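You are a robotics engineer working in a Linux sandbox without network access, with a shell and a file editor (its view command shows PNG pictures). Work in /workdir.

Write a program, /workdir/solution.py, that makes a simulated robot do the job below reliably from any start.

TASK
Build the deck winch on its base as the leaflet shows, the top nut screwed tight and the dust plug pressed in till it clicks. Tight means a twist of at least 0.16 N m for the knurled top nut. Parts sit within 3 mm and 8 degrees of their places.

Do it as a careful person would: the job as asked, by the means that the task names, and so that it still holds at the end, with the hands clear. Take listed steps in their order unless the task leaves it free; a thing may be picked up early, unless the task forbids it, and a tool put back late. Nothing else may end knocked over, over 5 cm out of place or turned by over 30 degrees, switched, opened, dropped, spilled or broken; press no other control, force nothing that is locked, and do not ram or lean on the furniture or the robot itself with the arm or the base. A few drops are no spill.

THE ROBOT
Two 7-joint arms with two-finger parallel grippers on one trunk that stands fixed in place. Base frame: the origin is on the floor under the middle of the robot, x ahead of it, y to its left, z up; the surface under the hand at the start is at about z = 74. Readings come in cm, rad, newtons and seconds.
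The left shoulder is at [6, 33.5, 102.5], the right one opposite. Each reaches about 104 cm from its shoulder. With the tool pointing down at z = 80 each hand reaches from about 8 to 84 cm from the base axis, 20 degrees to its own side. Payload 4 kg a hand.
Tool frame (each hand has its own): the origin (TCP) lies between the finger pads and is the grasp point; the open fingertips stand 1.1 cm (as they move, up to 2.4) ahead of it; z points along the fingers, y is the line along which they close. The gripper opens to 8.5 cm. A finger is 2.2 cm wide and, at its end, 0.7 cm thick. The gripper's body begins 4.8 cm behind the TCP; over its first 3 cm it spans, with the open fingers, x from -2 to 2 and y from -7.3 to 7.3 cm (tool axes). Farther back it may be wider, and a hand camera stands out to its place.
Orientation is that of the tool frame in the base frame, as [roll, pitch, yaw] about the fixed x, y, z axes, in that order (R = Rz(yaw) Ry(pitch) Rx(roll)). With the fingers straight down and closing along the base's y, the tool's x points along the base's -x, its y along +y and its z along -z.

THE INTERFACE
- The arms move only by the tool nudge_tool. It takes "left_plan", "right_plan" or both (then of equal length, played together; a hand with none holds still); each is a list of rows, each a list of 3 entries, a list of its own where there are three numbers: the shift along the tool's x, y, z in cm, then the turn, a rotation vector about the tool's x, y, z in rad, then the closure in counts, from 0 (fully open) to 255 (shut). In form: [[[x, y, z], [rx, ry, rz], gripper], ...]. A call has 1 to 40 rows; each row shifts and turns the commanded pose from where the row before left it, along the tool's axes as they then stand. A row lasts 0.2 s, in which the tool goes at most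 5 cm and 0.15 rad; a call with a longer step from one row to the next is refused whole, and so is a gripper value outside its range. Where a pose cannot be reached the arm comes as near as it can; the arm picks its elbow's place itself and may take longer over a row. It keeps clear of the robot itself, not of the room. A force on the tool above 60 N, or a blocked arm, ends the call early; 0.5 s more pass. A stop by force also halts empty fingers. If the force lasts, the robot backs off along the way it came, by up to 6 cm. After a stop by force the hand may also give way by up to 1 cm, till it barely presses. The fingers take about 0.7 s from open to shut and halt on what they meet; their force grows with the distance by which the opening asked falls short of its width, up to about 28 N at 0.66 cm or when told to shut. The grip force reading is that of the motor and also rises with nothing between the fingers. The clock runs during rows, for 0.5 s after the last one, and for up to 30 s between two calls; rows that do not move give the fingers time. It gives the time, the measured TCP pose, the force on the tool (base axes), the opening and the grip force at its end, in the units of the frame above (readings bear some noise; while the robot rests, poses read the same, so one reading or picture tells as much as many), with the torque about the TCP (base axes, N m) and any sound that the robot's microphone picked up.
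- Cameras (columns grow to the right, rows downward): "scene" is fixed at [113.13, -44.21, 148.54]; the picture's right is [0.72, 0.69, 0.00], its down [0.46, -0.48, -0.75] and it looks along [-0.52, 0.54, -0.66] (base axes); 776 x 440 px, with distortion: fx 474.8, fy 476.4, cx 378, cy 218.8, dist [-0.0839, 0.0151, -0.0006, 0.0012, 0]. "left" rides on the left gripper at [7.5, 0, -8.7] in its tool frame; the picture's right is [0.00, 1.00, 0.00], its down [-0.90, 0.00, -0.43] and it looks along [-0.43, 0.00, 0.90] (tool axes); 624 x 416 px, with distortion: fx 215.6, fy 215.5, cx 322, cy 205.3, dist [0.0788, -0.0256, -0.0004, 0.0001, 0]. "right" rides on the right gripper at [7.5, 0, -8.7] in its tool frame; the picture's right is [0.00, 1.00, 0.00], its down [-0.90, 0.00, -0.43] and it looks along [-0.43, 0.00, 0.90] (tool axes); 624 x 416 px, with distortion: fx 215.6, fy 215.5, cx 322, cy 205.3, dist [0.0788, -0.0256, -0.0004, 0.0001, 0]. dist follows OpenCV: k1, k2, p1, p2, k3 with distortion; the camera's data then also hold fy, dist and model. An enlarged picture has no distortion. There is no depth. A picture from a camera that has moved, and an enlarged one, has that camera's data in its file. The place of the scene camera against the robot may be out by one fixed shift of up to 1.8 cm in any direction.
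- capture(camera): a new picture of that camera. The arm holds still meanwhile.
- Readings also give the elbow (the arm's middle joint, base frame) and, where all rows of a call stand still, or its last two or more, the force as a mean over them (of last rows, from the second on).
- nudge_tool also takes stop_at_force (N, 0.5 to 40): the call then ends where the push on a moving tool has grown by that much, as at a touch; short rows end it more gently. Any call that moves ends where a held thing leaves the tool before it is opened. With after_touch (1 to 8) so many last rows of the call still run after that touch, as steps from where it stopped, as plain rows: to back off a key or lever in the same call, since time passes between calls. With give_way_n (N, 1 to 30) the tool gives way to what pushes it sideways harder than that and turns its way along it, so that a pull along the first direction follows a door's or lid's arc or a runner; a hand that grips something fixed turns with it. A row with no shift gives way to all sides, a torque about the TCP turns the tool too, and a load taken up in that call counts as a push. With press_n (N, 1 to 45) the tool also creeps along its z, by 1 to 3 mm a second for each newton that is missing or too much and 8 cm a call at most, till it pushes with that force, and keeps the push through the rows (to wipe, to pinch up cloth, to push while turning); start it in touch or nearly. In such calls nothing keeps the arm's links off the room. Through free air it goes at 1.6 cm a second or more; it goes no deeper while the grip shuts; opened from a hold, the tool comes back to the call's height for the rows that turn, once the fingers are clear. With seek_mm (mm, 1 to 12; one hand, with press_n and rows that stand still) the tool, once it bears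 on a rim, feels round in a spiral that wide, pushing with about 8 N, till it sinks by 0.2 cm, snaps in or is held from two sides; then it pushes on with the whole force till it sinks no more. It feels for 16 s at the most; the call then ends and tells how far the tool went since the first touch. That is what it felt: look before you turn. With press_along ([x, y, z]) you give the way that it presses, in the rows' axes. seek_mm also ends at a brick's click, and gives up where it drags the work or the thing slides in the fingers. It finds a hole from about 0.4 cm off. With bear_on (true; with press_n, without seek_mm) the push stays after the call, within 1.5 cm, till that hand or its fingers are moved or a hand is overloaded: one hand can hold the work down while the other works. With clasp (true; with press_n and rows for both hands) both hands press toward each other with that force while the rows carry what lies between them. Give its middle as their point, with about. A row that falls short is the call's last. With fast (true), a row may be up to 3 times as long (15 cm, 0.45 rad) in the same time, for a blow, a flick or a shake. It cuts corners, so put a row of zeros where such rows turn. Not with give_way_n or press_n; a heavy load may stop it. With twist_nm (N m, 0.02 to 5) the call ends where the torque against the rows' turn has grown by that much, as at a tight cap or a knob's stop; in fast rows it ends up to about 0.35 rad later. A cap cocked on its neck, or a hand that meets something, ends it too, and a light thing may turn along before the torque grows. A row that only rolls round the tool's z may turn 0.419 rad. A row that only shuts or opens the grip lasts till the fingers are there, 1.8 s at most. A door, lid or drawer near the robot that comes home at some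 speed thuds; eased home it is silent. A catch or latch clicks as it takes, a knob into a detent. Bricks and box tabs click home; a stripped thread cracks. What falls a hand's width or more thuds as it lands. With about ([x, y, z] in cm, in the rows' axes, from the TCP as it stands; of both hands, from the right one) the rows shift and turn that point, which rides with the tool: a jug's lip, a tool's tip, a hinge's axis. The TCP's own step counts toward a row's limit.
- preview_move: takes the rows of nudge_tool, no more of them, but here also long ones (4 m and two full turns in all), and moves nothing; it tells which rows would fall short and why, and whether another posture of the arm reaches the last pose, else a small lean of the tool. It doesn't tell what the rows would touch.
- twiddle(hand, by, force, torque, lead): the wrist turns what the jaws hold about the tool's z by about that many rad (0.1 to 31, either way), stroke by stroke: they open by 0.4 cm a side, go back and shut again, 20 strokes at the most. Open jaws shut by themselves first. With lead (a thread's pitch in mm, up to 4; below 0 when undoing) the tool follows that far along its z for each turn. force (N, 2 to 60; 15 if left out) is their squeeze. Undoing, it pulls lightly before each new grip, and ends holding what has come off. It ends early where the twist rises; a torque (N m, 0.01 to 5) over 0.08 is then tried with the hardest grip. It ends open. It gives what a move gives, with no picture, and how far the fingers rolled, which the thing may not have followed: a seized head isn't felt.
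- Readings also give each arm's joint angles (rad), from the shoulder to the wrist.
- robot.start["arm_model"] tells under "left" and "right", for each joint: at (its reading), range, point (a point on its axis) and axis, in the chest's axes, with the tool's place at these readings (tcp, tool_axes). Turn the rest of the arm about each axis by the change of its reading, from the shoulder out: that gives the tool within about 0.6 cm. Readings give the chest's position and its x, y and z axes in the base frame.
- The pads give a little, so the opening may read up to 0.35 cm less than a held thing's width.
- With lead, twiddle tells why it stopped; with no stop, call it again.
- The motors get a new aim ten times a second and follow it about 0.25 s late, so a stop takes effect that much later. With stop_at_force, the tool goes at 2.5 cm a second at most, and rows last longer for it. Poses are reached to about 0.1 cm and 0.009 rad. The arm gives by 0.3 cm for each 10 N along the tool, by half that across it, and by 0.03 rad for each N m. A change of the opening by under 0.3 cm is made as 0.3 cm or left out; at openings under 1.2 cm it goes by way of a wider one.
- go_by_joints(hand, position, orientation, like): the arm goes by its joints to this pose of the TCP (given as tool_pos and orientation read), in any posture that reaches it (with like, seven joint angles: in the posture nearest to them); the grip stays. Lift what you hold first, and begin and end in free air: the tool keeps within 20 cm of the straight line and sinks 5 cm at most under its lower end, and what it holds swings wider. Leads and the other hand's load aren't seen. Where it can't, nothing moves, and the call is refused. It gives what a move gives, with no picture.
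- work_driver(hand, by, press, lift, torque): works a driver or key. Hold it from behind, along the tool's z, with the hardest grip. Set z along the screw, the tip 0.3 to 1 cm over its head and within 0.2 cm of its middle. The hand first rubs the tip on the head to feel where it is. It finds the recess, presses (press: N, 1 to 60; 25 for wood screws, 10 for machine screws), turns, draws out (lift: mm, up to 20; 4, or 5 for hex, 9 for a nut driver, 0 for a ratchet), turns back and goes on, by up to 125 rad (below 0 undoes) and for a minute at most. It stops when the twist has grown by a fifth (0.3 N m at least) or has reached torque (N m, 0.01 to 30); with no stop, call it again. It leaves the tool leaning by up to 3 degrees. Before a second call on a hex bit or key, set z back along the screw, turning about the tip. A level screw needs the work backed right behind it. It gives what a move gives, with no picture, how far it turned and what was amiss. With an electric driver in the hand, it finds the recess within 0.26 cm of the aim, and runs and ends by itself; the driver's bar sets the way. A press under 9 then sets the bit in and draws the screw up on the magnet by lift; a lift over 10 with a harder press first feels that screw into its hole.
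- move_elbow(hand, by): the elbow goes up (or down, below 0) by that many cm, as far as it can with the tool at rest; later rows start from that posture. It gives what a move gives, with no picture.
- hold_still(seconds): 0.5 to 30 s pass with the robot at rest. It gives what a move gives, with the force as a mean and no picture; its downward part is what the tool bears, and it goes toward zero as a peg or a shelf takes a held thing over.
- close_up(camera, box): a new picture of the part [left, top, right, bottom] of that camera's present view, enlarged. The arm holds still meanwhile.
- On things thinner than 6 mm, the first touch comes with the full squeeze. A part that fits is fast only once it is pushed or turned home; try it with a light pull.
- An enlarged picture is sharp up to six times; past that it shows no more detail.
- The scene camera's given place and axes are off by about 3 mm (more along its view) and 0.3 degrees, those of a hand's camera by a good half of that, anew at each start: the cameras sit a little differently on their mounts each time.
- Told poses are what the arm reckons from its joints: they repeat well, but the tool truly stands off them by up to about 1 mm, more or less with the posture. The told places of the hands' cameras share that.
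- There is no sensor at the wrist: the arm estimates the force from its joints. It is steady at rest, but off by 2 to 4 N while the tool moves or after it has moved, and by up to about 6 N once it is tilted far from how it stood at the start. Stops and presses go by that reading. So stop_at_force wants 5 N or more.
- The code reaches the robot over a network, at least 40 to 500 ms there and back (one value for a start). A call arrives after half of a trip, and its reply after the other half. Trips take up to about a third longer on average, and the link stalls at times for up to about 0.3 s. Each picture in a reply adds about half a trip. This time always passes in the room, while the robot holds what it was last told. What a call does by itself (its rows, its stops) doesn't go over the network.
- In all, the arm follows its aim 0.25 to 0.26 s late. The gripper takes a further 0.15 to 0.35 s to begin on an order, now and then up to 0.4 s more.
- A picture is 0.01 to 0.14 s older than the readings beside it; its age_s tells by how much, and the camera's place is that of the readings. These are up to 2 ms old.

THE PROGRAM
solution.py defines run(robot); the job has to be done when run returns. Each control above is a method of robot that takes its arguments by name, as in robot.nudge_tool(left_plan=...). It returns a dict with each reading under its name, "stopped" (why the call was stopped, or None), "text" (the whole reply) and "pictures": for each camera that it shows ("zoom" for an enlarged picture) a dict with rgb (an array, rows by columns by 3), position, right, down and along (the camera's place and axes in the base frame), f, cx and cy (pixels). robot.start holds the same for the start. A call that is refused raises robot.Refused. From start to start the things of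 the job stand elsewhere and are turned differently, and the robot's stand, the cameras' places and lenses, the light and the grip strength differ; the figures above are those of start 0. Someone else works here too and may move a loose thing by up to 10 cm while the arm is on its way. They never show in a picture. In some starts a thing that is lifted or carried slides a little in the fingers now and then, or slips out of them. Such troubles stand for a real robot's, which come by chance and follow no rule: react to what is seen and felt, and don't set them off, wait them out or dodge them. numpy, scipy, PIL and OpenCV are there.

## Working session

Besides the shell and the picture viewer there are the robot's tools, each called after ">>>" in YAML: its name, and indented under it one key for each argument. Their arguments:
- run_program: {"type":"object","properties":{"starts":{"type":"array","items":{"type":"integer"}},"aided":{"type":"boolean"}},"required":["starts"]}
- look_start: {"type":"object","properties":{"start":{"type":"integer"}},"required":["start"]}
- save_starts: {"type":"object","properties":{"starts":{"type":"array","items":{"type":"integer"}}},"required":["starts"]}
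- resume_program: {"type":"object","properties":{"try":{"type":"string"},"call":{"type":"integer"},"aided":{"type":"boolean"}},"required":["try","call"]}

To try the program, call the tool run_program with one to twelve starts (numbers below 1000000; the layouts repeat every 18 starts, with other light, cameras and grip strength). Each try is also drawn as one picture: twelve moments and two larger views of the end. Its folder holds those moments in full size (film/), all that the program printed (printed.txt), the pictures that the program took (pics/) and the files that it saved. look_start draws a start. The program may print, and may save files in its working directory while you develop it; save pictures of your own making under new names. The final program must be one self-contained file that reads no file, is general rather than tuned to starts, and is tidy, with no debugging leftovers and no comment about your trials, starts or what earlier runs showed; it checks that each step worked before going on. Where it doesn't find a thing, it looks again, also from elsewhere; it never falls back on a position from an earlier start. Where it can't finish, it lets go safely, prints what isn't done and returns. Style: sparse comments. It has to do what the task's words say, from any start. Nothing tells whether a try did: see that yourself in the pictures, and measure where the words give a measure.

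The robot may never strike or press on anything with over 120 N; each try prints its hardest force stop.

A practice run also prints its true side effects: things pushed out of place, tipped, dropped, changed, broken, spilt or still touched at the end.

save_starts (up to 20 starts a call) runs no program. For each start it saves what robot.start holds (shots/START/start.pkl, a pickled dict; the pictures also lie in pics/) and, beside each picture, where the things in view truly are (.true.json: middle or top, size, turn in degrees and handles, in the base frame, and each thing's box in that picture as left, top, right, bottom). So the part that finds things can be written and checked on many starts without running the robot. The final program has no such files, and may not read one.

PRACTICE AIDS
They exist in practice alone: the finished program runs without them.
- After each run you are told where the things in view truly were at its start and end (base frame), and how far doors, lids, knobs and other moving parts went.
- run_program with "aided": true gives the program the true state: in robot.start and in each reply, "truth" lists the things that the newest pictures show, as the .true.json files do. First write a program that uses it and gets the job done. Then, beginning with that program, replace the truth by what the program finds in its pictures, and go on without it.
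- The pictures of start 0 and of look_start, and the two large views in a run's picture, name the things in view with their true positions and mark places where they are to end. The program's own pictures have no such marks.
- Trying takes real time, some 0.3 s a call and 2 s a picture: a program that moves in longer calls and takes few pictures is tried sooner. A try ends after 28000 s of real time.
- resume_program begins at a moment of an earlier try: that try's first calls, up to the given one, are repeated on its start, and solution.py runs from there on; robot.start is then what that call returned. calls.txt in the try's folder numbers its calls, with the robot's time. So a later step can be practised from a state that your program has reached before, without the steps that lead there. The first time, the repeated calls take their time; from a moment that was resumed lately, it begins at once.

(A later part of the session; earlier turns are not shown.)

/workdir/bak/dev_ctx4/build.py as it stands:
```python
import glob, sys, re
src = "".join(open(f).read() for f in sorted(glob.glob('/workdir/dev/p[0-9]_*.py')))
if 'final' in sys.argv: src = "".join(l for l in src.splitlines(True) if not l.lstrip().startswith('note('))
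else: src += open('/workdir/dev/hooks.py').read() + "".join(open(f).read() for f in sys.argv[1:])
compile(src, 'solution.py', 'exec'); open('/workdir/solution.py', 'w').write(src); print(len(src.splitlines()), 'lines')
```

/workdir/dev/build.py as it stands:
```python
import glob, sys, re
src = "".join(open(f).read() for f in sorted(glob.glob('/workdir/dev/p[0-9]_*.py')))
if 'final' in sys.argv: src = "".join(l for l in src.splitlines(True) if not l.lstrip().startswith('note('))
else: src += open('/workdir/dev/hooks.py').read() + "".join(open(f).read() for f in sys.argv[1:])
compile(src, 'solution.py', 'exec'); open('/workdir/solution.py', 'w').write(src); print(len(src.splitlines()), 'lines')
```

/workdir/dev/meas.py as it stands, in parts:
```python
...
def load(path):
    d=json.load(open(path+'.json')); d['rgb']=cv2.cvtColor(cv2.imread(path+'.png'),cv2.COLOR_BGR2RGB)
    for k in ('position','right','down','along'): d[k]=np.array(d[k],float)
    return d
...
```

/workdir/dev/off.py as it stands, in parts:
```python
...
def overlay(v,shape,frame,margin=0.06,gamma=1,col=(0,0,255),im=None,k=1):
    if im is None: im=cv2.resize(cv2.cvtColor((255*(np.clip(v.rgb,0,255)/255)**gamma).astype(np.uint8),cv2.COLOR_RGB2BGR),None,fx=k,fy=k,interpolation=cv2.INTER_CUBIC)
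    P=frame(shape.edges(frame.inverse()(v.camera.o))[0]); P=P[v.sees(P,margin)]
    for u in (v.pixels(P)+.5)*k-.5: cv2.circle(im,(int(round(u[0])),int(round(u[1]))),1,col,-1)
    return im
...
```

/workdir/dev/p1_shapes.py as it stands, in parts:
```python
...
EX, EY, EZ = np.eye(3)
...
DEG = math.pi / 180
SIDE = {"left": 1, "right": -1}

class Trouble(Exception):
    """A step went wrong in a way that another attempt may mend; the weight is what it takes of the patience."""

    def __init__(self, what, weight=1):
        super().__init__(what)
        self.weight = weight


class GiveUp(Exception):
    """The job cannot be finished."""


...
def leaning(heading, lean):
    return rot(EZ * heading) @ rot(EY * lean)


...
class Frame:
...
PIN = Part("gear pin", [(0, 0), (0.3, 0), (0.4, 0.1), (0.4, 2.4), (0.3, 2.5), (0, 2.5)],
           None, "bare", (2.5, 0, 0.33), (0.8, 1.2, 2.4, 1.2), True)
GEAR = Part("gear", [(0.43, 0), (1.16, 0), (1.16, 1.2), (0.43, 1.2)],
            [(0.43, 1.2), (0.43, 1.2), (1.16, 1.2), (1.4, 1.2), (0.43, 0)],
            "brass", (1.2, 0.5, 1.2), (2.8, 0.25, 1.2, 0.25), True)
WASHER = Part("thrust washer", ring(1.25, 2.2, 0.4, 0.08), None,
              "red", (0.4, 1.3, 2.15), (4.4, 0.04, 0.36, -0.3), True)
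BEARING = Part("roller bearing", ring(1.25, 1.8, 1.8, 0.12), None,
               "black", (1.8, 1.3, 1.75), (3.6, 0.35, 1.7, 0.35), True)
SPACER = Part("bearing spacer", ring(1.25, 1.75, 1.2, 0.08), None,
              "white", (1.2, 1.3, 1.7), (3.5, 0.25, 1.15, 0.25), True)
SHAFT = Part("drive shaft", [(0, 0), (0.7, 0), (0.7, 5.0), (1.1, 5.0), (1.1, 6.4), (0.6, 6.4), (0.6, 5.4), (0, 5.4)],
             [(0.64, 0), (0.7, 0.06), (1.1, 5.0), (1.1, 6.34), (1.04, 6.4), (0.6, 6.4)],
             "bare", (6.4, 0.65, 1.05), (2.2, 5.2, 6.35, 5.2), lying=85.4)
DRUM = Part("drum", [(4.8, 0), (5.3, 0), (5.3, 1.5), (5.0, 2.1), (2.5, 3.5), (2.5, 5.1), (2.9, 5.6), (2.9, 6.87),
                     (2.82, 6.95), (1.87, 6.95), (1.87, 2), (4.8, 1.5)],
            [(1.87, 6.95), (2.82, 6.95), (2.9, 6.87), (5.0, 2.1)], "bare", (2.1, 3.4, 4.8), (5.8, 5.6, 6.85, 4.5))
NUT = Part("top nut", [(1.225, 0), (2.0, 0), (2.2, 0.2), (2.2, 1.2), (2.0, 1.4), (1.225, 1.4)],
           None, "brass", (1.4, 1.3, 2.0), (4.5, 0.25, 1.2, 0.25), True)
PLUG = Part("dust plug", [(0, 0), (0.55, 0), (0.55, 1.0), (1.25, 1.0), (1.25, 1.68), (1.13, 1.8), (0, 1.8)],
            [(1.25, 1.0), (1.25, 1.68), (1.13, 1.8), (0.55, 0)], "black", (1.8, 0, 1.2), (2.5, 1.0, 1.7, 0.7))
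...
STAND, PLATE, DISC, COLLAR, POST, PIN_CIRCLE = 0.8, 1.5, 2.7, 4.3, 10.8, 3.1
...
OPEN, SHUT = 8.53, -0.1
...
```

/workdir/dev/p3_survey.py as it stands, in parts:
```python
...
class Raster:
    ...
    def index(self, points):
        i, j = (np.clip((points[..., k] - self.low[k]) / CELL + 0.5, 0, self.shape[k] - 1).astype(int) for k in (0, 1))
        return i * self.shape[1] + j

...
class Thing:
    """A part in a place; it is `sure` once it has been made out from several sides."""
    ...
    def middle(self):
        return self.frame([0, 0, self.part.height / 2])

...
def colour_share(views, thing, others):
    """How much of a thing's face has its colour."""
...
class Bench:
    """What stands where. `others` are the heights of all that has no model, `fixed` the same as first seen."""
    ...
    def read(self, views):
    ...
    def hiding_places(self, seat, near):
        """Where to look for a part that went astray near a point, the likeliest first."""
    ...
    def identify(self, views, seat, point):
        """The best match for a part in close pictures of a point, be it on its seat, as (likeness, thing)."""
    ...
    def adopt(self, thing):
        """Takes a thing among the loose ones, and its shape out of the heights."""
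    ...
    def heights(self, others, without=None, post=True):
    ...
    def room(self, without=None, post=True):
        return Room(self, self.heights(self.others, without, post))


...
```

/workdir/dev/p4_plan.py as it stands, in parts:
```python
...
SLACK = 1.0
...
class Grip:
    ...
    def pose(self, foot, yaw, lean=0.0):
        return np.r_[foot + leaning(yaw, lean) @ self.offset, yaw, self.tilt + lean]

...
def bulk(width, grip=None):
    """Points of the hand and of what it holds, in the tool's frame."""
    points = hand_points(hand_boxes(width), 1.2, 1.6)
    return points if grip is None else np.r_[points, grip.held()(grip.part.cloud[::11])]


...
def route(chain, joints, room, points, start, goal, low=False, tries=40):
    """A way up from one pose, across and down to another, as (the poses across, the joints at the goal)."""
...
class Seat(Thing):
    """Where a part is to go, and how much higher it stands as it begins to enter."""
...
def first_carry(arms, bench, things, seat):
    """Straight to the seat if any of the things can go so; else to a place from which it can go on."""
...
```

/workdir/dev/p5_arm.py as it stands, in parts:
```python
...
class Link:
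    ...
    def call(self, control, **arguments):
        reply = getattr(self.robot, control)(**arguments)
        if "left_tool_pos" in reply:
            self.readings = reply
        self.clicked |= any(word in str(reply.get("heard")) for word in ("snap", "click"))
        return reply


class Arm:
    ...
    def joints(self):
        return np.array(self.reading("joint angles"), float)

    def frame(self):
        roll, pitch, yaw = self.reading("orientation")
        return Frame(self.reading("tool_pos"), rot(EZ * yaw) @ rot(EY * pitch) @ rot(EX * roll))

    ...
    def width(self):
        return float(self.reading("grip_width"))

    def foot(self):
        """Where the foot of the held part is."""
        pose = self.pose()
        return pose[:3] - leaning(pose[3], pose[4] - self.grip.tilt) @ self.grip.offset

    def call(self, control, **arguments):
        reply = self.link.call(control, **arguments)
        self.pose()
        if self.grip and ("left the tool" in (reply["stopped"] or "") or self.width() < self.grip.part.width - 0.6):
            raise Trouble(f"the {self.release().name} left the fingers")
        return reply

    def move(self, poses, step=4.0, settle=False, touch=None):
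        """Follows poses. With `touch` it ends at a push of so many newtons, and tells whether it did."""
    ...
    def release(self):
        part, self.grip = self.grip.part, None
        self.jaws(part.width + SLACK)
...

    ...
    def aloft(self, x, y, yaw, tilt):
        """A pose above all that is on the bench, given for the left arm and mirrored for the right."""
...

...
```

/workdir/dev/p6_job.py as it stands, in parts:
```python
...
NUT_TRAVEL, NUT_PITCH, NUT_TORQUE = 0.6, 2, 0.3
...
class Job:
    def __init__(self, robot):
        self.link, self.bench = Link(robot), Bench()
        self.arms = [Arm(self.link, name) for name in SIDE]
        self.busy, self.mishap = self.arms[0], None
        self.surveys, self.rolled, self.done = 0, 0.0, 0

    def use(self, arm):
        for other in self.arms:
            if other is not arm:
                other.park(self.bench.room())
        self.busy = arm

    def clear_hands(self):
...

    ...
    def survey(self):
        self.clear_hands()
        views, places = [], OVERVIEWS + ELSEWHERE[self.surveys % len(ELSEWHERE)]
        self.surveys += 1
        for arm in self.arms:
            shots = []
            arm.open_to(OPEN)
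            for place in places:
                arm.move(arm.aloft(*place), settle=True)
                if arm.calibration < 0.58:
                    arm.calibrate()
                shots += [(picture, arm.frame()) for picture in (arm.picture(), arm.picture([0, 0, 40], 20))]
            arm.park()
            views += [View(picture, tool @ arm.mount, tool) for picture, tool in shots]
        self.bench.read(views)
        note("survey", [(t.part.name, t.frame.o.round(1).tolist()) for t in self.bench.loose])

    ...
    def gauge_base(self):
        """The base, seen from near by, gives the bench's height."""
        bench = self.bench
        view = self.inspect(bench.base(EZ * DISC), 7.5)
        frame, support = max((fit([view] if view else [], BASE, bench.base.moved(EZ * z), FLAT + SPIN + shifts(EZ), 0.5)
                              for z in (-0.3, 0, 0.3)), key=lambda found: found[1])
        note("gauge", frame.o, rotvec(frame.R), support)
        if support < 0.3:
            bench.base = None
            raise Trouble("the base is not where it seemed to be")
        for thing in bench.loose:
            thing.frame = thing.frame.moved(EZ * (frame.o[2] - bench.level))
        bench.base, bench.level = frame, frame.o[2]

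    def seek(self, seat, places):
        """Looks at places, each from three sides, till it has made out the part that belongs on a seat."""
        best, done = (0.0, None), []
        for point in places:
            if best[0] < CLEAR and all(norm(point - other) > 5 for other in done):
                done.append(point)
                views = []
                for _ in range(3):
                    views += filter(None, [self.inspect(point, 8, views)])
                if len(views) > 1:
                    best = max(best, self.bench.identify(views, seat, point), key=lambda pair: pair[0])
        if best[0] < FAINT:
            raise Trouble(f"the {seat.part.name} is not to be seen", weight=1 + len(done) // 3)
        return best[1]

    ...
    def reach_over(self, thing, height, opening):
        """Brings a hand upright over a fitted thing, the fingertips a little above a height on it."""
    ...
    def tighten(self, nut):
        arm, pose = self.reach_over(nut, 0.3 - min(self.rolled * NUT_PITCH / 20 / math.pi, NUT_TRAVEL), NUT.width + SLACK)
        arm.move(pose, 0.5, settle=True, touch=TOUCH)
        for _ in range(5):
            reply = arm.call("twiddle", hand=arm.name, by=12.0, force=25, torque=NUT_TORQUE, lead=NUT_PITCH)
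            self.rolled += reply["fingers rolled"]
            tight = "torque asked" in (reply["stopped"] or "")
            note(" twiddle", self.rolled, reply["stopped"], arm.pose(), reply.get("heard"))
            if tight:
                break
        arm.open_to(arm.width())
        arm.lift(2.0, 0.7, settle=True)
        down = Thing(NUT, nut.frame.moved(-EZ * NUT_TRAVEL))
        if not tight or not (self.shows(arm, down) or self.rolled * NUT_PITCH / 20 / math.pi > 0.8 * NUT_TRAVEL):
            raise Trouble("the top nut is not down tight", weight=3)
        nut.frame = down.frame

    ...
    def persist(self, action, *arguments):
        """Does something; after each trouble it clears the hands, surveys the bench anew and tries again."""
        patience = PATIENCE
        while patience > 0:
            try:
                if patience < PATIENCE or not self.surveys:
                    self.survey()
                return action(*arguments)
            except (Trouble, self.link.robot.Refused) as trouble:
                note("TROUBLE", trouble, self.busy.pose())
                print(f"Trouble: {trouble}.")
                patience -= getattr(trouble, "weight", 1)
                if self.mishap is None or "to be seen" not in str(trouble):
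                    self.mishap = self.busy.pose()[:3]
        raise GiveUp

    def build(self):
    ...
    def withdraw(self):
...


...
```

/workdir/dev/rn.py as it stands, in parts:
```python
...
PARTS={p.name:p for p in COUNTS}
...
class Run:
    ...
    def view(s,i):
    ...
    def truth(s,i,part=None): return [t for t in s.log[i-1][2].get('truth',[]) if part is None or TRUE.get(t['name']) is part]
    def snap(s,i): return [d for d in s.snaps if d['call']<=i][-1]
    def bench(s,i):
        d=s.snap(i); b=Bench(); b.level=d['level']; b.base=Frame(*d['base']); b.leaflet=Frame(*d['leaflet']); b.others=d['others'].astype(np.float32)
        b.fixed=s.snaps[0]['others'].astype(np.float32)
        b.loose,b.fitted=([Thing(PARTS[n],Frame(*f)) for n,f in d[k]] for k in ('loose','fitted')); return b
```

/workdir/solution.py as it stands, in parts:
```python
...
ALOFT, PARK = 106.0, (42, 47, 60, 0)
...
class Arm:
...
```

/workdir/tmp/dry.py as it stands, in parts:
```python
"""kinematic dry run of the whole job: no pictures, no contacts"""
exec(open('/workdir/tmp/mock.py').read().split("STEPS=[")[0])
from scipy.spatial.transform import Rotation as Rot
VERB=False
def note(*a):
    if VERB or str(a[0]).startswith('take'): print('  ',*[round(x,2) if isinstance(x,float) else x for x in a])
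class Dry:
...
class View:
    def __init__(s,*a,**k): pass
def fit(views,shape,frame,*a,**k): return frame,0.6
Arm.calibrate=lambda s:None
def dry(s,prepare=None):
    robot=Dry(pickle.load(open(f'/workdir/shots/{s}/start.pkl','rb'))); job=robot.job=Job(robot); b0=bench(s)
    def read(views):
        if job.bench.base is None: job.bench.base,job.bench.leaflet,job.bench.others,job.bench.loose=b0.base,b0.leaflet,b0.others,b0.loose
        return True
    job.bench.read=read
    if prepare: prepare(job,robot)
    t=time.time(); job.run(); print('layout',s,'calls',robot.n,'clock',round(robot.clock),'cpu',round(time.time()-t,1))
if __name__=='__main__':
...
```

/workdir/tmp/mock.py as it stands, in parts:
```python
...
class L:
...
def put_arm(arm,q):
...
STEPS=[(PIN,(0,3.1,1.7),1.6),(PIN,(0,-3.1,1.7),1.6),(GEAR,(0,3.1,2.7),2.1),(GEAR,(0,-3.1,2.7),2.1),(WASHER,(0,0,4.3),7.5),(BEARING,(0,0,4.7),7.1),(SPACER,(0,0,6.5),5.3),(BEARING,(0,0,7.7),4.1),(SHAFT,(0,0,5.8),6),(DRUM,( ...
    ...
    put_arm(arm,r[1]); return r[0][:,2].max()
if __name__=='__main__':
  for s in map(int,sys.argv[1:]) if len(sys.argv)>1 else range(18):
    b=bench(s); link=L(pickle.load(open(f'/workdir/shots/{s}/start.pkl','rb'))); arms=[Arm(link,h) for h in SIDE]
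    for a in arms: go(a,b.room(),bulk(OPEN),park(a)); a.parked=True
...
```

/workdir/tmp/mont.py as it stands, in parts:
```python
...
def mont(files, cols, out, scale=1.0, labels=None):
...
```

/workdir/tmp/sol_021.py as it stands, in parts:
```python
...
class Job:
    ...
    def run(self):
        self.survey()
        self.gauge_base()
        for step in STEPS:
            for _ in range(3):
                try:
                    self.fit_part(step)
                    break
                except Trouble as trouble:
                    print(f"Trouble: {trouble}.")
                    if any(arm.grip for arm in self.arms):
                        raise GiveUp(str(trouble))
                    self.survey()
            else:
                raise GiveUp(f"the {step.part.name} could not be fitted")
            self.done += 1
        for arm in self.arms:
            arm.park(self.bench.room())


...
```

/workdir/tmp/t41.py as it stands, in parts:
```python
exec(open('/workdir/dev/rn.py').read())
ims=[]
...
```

```bash
cd /workdir && cat > tmp/ed.py <<'E'
def sub(f,a,b,n=1):
    f='/workdir/dev/'+f; s=open(f).read(); assert s.count(a)>=1,(f,a); assert n!=1 or s.count(a)==1,(f,a,s.count(a)); open(f,'w').write(s.replace(a,b))
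def between(f,a,b,new):
    f='/workdir/dev/'+f; s=open(f).read(); i=s.index(a); j=s.index(b,i) if b else len(s); open(f,'w').write(s[:i]+new+s[j:])
P1,P2,P3,P4,P5,P6='p1_shapes.py p2_vision.py p3_survey.py p4_plan.py p5_arm.py p6_job.py'.split()
E
python3 - <<'E'
exec(open('/workdir/tmp/ed.py').read())
between(P1,'class Trouble','class GiveUp','''class Trouble(Exception):
    """Something went wrong that another attempt may mend; the weight is what it takes of the patience."""

    def __init__(self, what, weight=1, where=None):
        super().__init__(what)
        self.weight, self.where = weight, where


''')
sub(P5,'''left the fingers")''','''left the fingers", where=self.pose()[:3])''')
sub(P6,'''is not to be seen", weight=1 + len(done) // 3)''','''is not to be seen", weight=1 + len(done) // 3, where=places[0])''')
between(P6,'''            except (Trouble, self.link.robot.Refused) as trouble:
                note("TROUBLE"''','''        raise GiveUp''','''            except Trouble as trouble:
                note("TROUBLE", trouble, self.busy.pose())
                print(f"Trouble: {trouble}.")
                patience -= trouble.weight
                if trouble.where is not None:
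                    self.mishap = trouble.where
''')
sub(P6,"except (Trouble, self.link.robot.Refused) as trouble:","except Trouble as trouble:")
sub(P5,'''        reply = getattr(self.robot, control)(**arguments)
''','''        try:
            reply = getattr(self.robot, control)(**arguments)
        except self.robot.Refused as refusal:
            raise Trouble(f"{control} was refused: {refusal}") from refusal
''')
sub(P6,'''        self.busy, self.mishap = self.arms[0], None
''','''        self.mishap = None
''')
sub(P6,'''        self.busy = arm
''','')
sub(P6,'''trouble, self.busy.pose())''','''trouble, trouble.where)''')
sub(P6,'''            bench.base = None
''','''            self.clear_hands()
            self.bench = Bench()
''')
sub(P6,"self.reach_over(nut, 0.3 - min(self.rolled * NUT_PITCH / 20 / math.pi, NUT_TRAVEL), NUT.width + SLACK)","self.reach_over(nut, 0.45 - min(self.screwed, NUT_TRAVEL), NUT.width + SLACK)")
sub(P6,'''self.rolled += reply["fingers rolled"]''','''self.screwed += reply["fingers rolled"] / (2 * math.pi) * NUT_PITCH / 10''')
sub(P6,"self.rolled * NUT_PITCH / 20 / math.pi > 0.8","self.screwed > 0.8")
sub(P6,"self.rolled","self.screwed",0)
E
cat > dev/hooks.py <<'E'


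import pickle, traceback, gzip
np.set_printoptions(precision=2, suppress=True, linewidth=200)
LOG, SNAPS, JOB = [], [], []
NOTES = open("notes.txt", "w")
def note(*a):
    print(f"[{len(LOG)}]", *[f"{x:.2f}" if isinstance(x, (float, np.floating)) else x for x in a], file=NOTES, flush=True)
class Logger:
    def __init__(s, robot): s.robot, s.start, s.Refused = robot, robot.start, robot.Refused
    def __getattr__(s, name):
        def call(**k):
            r = getattr(s.robot, name)(**k)
            LOG.append((name, k, {a: b for a, b in r.items() if a != "pictures"}, {c: {a: b for a, b in p.items() if a != "rgb"} for c, p in r.get("pictures", {}).items()}))
            odd = [a for a in r if "reach" in a or a == "heard"]
            if odd or (r.get("stopped") and "stop_at_force" not in k): note("  *", name, r.get("stopped"), {a: r[a] for a in odd})
            return r
        return call
def snap(label, **more):
    job = JOB[0]; b = job.bench
    fr = lambda f: None if f is None else (f.o.copy(), f.R.copy())
    th = lambda ts: [(t.part.name, fr(t.frame)) for t in ts]
    h = lambda m: None if m is None else m.astype(np.float16)
    SNAPS.append(dict(more, call=len(LOG), label=label, done=job.done, level=b.level, base=fr(b.base), leaflet=fr(b.leaflet),
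                      others=h(b.others), fixed=h(b.fixed), top=b.top, loose=th(b.loose), fitted=th(b.fitted),
                      arms=[dict(mount=fr(a.mount), calibration=a.calibration, closure=a.closure, parked=a.parked, turned=a.turned, mid_yaw=a.mid_yaw, joints=a.joints(),
                                 grip=a.grip and (a.grip.part.name, a.grip.tilt, a.grip.offset)) for a in job.arms]))
def hook(cls, name):
    def deco(outer):
        inner = getattr(cls, name)
        setattr(cls, name, lambda s, *a, **k: outer(inner, s, *a, **k))
    return deco
TRUE = {'gear pin': PIN, 'winch gear': GEAR, 'thrust washer': WASHER, 'roller bearing': BEARING, 'bearing spacer': SPACER, 'drive shaft': SHAFT, 'winch drum': DRUM, 'knurled top nut': NUT, 'dust plug': PLUG}
def true_of(part, n=1):
    seen = {tuple(t['centre']): t['tilt'] for l in [l for l in LOG if l[3]][-n:] for t in l[2].get('truth', []) if TRUE.get(t['name']) is part}
    return list(seen.items())
@hook(Job, "__init__")
def _(inner, s, robot): JOB.append(s); inner(s, robot)
@hook(Job, "pick_for")
def _(inner, s, seat): snap("pick_for", seat=(seat.part.name, seat.frame.o, seat.entry)); return inner(s, seat)
@hook(Arm, "look")
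def _(inner, s, *a):
    v = inner(s, *a); v.call = len(LOG); return v
@hook(Bench, "identify")
def _(inner, s, views, seat, point):
    snap("identify", views=[v.call for v in views], seat=(seat.part.name, seat.frame.o, seat.entry), point=point)
    like, t = inner(s, views, seat, point)
    note("identify", seat.part.name, "at", point.round(0), "->", like, t and t.middle(), t and round(math.acos(np.clip(t.frame.R[2, 2], -1, 1)) / DEG), "true", true_of(seat.part, 3))
    return like, t
_run = run
def run(robot):
    try: _run(Logger(robot))
    except Exception: traceback.print_exc(file=__import__("sys").stdout); traceback.print_exc(file=NOTES)
    finally:
        pickle.dump(LOG, open("log.pkl", "wb"))
        note("clock", [l[2]["clock"] for l in LOG if "clock" in l[2]][-1:])
        st = {k: v for k, v in robot.start.items() if k != "pictures"}
        st["pictures"] = {c: {a: b for a, b in p.items() if a != "rgb"} for c, p in robot.start.get("pictures", {}).items()}
        pickle.dump((st, SNAPS), gzip.open("snaps.pkl.gz", "wb"))
E
python3 - <<'E'
s=open('/workdir/tmp/dry.py').read()
s=s.replace("job.bench.loose=b0.base,b0.leaflet,b0.others,b0.loose\n","job.bench.loose=b0.base,b0.leaflet,b0.others,b0.loose; job.bench.fixed=b0.others.copy()\n")
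s=s.replace("job.run()","job.build(); job.withdraw()").replace("Arm.calibrate=lambda s:None","Arm.calibrate=lambda s:None\ndef colour_share(*a): return 1.0")
s=s.replace("    def __init__(s,*a,**k): pass","    def __init__(s,p,camera,*a,**k): s.camera=camera")
s=s.replace("if VERB or str(a[0]).startswith('take')","if VERB or str(a[0]).startswith(SHOW)").replace("VERB=False","VERB=False; SHOW=('take',)")
open('/workdir/tmp/dry.py','w').write(s)
E
python3 tmp/dry.py 6 2>&1 | cut -c1-190
```

```text
   take gear pin left [72.302 14.366 74.95 ] cost 4.25 grip [-0.851  0.     3.721] -12.0 pick [285. -12.] put [62.053 -8.052 79.221] [285. -12.] direct
   take gear pin right [75.537  6.084 74.95 ] cost 6.62 grip [-1.439  0.     3.73 ] -36.0 pick [-285.  -36.] put [ 62.258 -16.513  79.23 ] [-270.  -36.] direct
Trouble: test.
   take gear pin right [50.2  -7.2  74.95] cost 2.9 grip [-0.7    0.     3.648] 0.0 pick [-270.    0.] put [ 62.258 -15.775  79.148] [-270.    0.] direct
   take gear right [45.605 -2.405 74.3  ] cost 1.98 grip [-0.497  0.     2.787] -12.0 pick [-90. -12.] put [62.273 -8.378 79.187] [-90. -12.] direct
   take gear left [64.001 30.701 74.3  ] cost 0.3 grip [0.    0.    2.639] 0.0 pick [60.  0.] put [40.6    0.    76.339] [60.  0.] 
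   take gear right [40.6 -0.  74.3] cost 2.35 grip [-0.497  0.     2.787] -12.0 pick [-270.  -12.] put [ 62.258 -15.571  79.187] [-270.  -12.] direct
   take thrust washer left [64.108 17.987 74.7  ] cost 5.86 grip [ 0.46  -0.     2.064] 12.0 pick [180.  12.] put [ 62.147 -11.53   80.064] [105.  12.] direct
   take roller bearing right [43.497 11.277 74.6  ] cost 1.05 grip [0.    0.    2.666] 0.0 pick [-60.   0.] put [ 62.266 -11.975  81.066] [-60.   0.] direct
Trouble: test.
   take roller bearing right [47.6 -2.6 74.6] cost 0.3 grip [0.    0.    2.666] 0.0 pick [-60.   0.] put [ 62.266 -11.975  81.066] [-60.   0.] direct
   take bearing spacer left [66.293 11.82  74.3  ] cost 2.56 grip [-0.201  0.     2.671] 12.0 pick [135.  12.] put [ 62.408 -12.117  82.871] [135.  12.] direct
   take roller bearing left [46.951 19.274 74.6  ] cost 1.63 grip [0.139 0.    2.688] 12.0 pick [105.  12.] put [ 62.168 -11.876  84.088] [135.  12.] direct
   take drive shaft right [ 47.698 -13.205  76.9  ] cost 0.3 grip [0.    0.    7.625] 0.0 pick [-60.   0.] put [ 62.266 -11.975  87.125] [-60.   0.] direct
   take drum right [ 62.25  -47.358  77.175] cost 0.3 grip [0.    0.    6.455] 0.0 pick [-60.   0.] put [ 62.266 -11.975  82.955] [-60.   0.] direct
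   take top nut right [ 54.151 -30.544  74.4  ] cost 0.24 grip [0.    0.    2.448] 0.0 pick [-150.    0.] put [ 62.266 -11.975  86.648] [-150.    0.] direct
   take dust plug right [70.738 -8.663 74.6  ] cost 3.92 grip [-0.7    0.     3.109] 0.0 pick [-180.    0.] put [ 62.966 -11.975  88.259] [-180.    0.] direct
layout 6 calls 352 clock 640 cpu 10.7
```

```bash
cd /workdir && cat > tmp/t42.py <<'E'
"""planner on random fallen poses"""
exec(open('/workdir/tmp/mock.py').read().split("STEPS=[")[0])
rng=np.random.default_rng(int(sys.argv[1]))
def setup(s,k):
    b=bench(s); b.fixed=b.others.copy(); link=L(pickle.load(open(f'/workdir/shots/{s}/start.pkl','rb'))); arms=[Arm(link,h) for h in SIDE]
    for a in arms:
        r=route(a.chain,a.joints(),b.room(),bulk(OPEN),a.pose(),a.aloft(*PARK)); put_arm(a,r[1]); a.parked=True
    for j,st in enumerate(STEPS[:k+1]):
        b.loose.remove([t for t in b.loose if t.part is st.part][0])
        seat=Seat(st.part,Frame(b.base([0,st.y,st.home])),st.entry-st.home)
        if j<k: b.fitted.append(seat)
    return b,arms,seat
def fallen(b,part,where,lean):
    H=b.heights(b.others).ravel(); z0={'table':0,'disc':DISC}[where]+b.level
    for _ in range(3000):
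        R=leaning(rng.uniform(0,6.28),lean*DEG); xy=b.base.o[:2]+rng.normal(size=2)*(13 if where=='table' else 3)
        P=(part.cloud-EZ*part.height/2)@R.T; z=(H[b.raster.index(P[:,:2]+xy)]-P[:,2]).max()
        if abs(z+P[:,2].min()-z0)<0.05 and abs(H[b.raster.index(xy)]-z0)<0.05: return Thing(part,Frame(np.r_[xy,z]-R@EZ*part.height/2,R),True)
CASES=[(0,'table',90),(0,'disc',90),(1,'disc',90),(2,'table',90),(2,'disc',0),(3,'disc',0),(4,'table',0),(5,'table',90),(5,'table',0),(6,'table',90),(8,'table',85.4),(10,'table',90),(11,'table',50),(11,'table',90),(11,'table',180)]
if __name__=='__main__':
  for k,where,lean in [CASES[int(i)] for i in sys.argv[3:]] or CASES:
    out=[]; t0=time.time()
    for n in range(int(sys.argv[2])):
        s=int(rng.integers(18)); b,arms,seat=setup(s,k); t=fallen(b,seat.part,where,lean)
        if t is None: continue
        b.loose.append(t); at=(t.middle()-b.base.o)[:2].round(0); legs=''
        for _ in range(4):
            c=first_carry(arms,b,[t],seat)
            if c is None: legs+=f'X{s}{at}'; break
            if c.seat is seat: legs+='d'; break
            legs+='u' if c.seat.frame.R[2,2]>.9 else 'l'; t.frame=c.seat.frame
        out.append(legs)
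    print(seat.part.name,k,where,lean,' '.join(out),f'{(time.time()-t0)/len(out):.1f}s',flush=True)
E
(timeout 560 python3 tmp/t42.py 0 10 0 1 2 3 4 5 6 > tmp/a.txt 2>&1 &) ; timeout 560 python3 tmp/t42.py 1 10 7 8 9 10 11 12 13 14; cat tmp/a.txt
```

```text
roller bearing 5 table 90 d d d d ld d d d d d 1.0s
roller bearing 5 table 0 d d d d d d d d d d 0.3s
bearing spacer 6 table 90 d d ld d d d d d d X10[-6. 16.] 1.3s
drive shaft 8 table 85.4 X8[  1. -21.] X6[24. 26.] X1[-9. -0.] ld d d ld d ld d 2.8s
top nut 10 table 90 d d d d d d d d d d 0.4s
dust plug 11 table 50 ld d ld d d d d d d d 1.5s
dust plug 11 table 90 d d d ld d X6[  8. -10.] d ud ld ld 2.0s
dust plug 11 table 180 ld ld ld ld ld ld ld X6[ 9. -5.] ld ld 2.6s
gear pin 0 table 90 X15[8. 1.] ud ud ud lud ud ud ud X12[-8. -2.] ud 3.6s
gear pin 0 disc 90 lud ud ud d lud lud lud ud ud lud 4.6s
```

```bash
cd /workdir && sleep 100; tail -n 5 tmp/a.txt; cat > dev/h_drop.py <<'E'
# practice only: opens the fingers part way through a carry, once per step; a step that fails is skipped
RNG, DROPPED = [None], set()
@hook(Job, "insert")
def _(inner, s, carry):
    if RNG[0] is None: RNG[0] = np.random.default_rng(int(s.bench.base.o[0] * 1e6) % 100000)
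    rng, arm = RNG[0], carry.arm
    if s.done in DROPPED or s.done not in DROP_STEPS or rng.random() > DROP_SHARE:
        DROPPED.add(s.done)
        return inner(s, carry)
    DROPPED.add(s.done)
    seat = carry.seat; hover = seat.frame.o + EZ * (seat.entry + 0.9)
    goal = arm.grip.pose(hover + (hover - s.bench.base.o) * [1, 1, 0], carry.put[3])
    way = route(arm.chain, arm.joints(), s.bench.room(), bulk(arm.width(), arm.grip), arm.pose(), goal, low=True)[0]
    k = int(len(way) * rng.random() ** 0.6) + 1
    arm.move(way[0], 2.5); arm.move(way[:k], 2.5)
    tip = rng.uniform(-0.35, 0.35)
    arm.move(arm.pose() + [0, 0, 1.5 * abs(tip), 0, tip])
    note("DROP", seat.part.name, "from", arm.foot() - s.bench.base.o, "tip", tip / DEG)
    where = arm.pose()[:3]; arm.release()
    raise Trouble("induced drop", where=where)
@hook(Job, "persist")
def _(inner, s, action, *a):
    try: return inner(s, action, *a)
    except GiveUp:
        note("SKIPPED", STEPS[s.done].part.name); print("SKIPPED", STEPS[s.done].part.name)
        s.clear_hands()
        if action == s.fit_part:
            step = a[0]; have = [t for t in s.bench.loose if t.part is step.part]
            s.bench.fitted.append(Seat(step.part, Frame(s.bench.base([0, step.y, step.home])), step.entry - step.home))
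PATIENCE, DROP_STEPS, DROP_SHARE = 7, range(12), 0.75
E
python3 dev/build.py dev/h_drop.py
```

```text
gear pin 1 disc 90 ud ud ud ud lud ud lud ud lud ud 3.7s
gear 2 table 90 d X1[ 9. -7.] d d d d X8[-12.  10.] X16[-9.  2.] d d 1.7s
gear 2 disc 0 d d d d d d d d d d 0.3s
gear 3 disc 0 d d d d d d d d d d 0.2s
thrust washer 4 table 0 X2[14.  4.] X14[20.  2.] d d d d d d d d 0.7s
1698 lines
```

```bash
cd /workdir && python3 - <<'E'
s=open('dev/rn.py').read()
i=s.index('    def snap(s,i)')
s=s[:i]+'''    def snap(s,i): return [d for d in s.snaps if d['call']<=i][-1]
    def bench(s,i):
        d=i if isinstance(i,dict) else s.snap(i); b=Bench(); b.level=d['level']; b.base=Frame(*d['base']); b.leaflet=Frame(*d['leaflet']); b.others=d['others'].astype(np.float32)
        b.fixed=d.get('fixed',s.snaps[0]['others']).astype(np.float32); b.top=d.get('top',b.fixed<7)
        b.loose,b.fitted=([Thing(PARTS[n],Frame(*f)) for n,f in d[k]] for k in ('loose','fitted')); return b
def seat_of(d): n,o,e=d['seat']; return Seat(PARTS[n],Frame(o),e)
def tilt_of(t): return round(math.acos(np.clip(t.frame.R[2,2],-1,1))/DEG)
'''
open('dev/rn.py','w').write(s)
E
cat > tmp/t43.py <<'E'
exec(open('/workdir/dev/rn.py').read())
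R=Run('022_start12')
calls=[int(l.split(']')[0][1:]) for l in R.notes if ' look ' in l]
pl=[c for c in calls if R.truth(c,PLUG)][-3:]; print(pl,[R.truth(c,PLUG)[0]['tilt'] for c in pl])
b=R.bench(pl[-1]); b.loose=[t for t in b.loose if t.part is not PLUG]; V=[R.view(c) for c in pl[-2:]]
t=time.time(); like,th=b.identify(V,Seat(PLUG,Frame(b.base([0,0,11.45])),.7),np.array([53.,16,75])); print(like,th.middle(),tilt_of(th),time.time()-t,R.truth(pl[-1],PLUG))
ims=[overlay(R.view(c),PLUG,th.frame) for c in pl[-2:]]; mont(ims,2,'tmp/m.png',0.8)
b.adopt(th); print(b.hiding_places(Seat(PLUG,Frame(b.base([0,0,11.45])),.7),np.array([53.,16,75]))[:4])
E
python3 tmp/t43.py
```

```text
[355, 390, 426] [8, 50, 50]
0.27024166246305376 [53.743 15.451 74.625] 29 6.066453456878662 [{'name': 'dust plug', 'centre': [53.7, 15.4, 74.9], 'size': [2.5, 2.5, 1.8], 'yaw': 3.0, 'tilt': 50, 'foot_top_z': [73.2, 76.6]}]
[array([38.353,  7.282, 75.032]), array([57.051, -7.048, 76.732]), array([57.051, -7.048, 86.382]), array([50.54 , 14.681, 75.032])]
```

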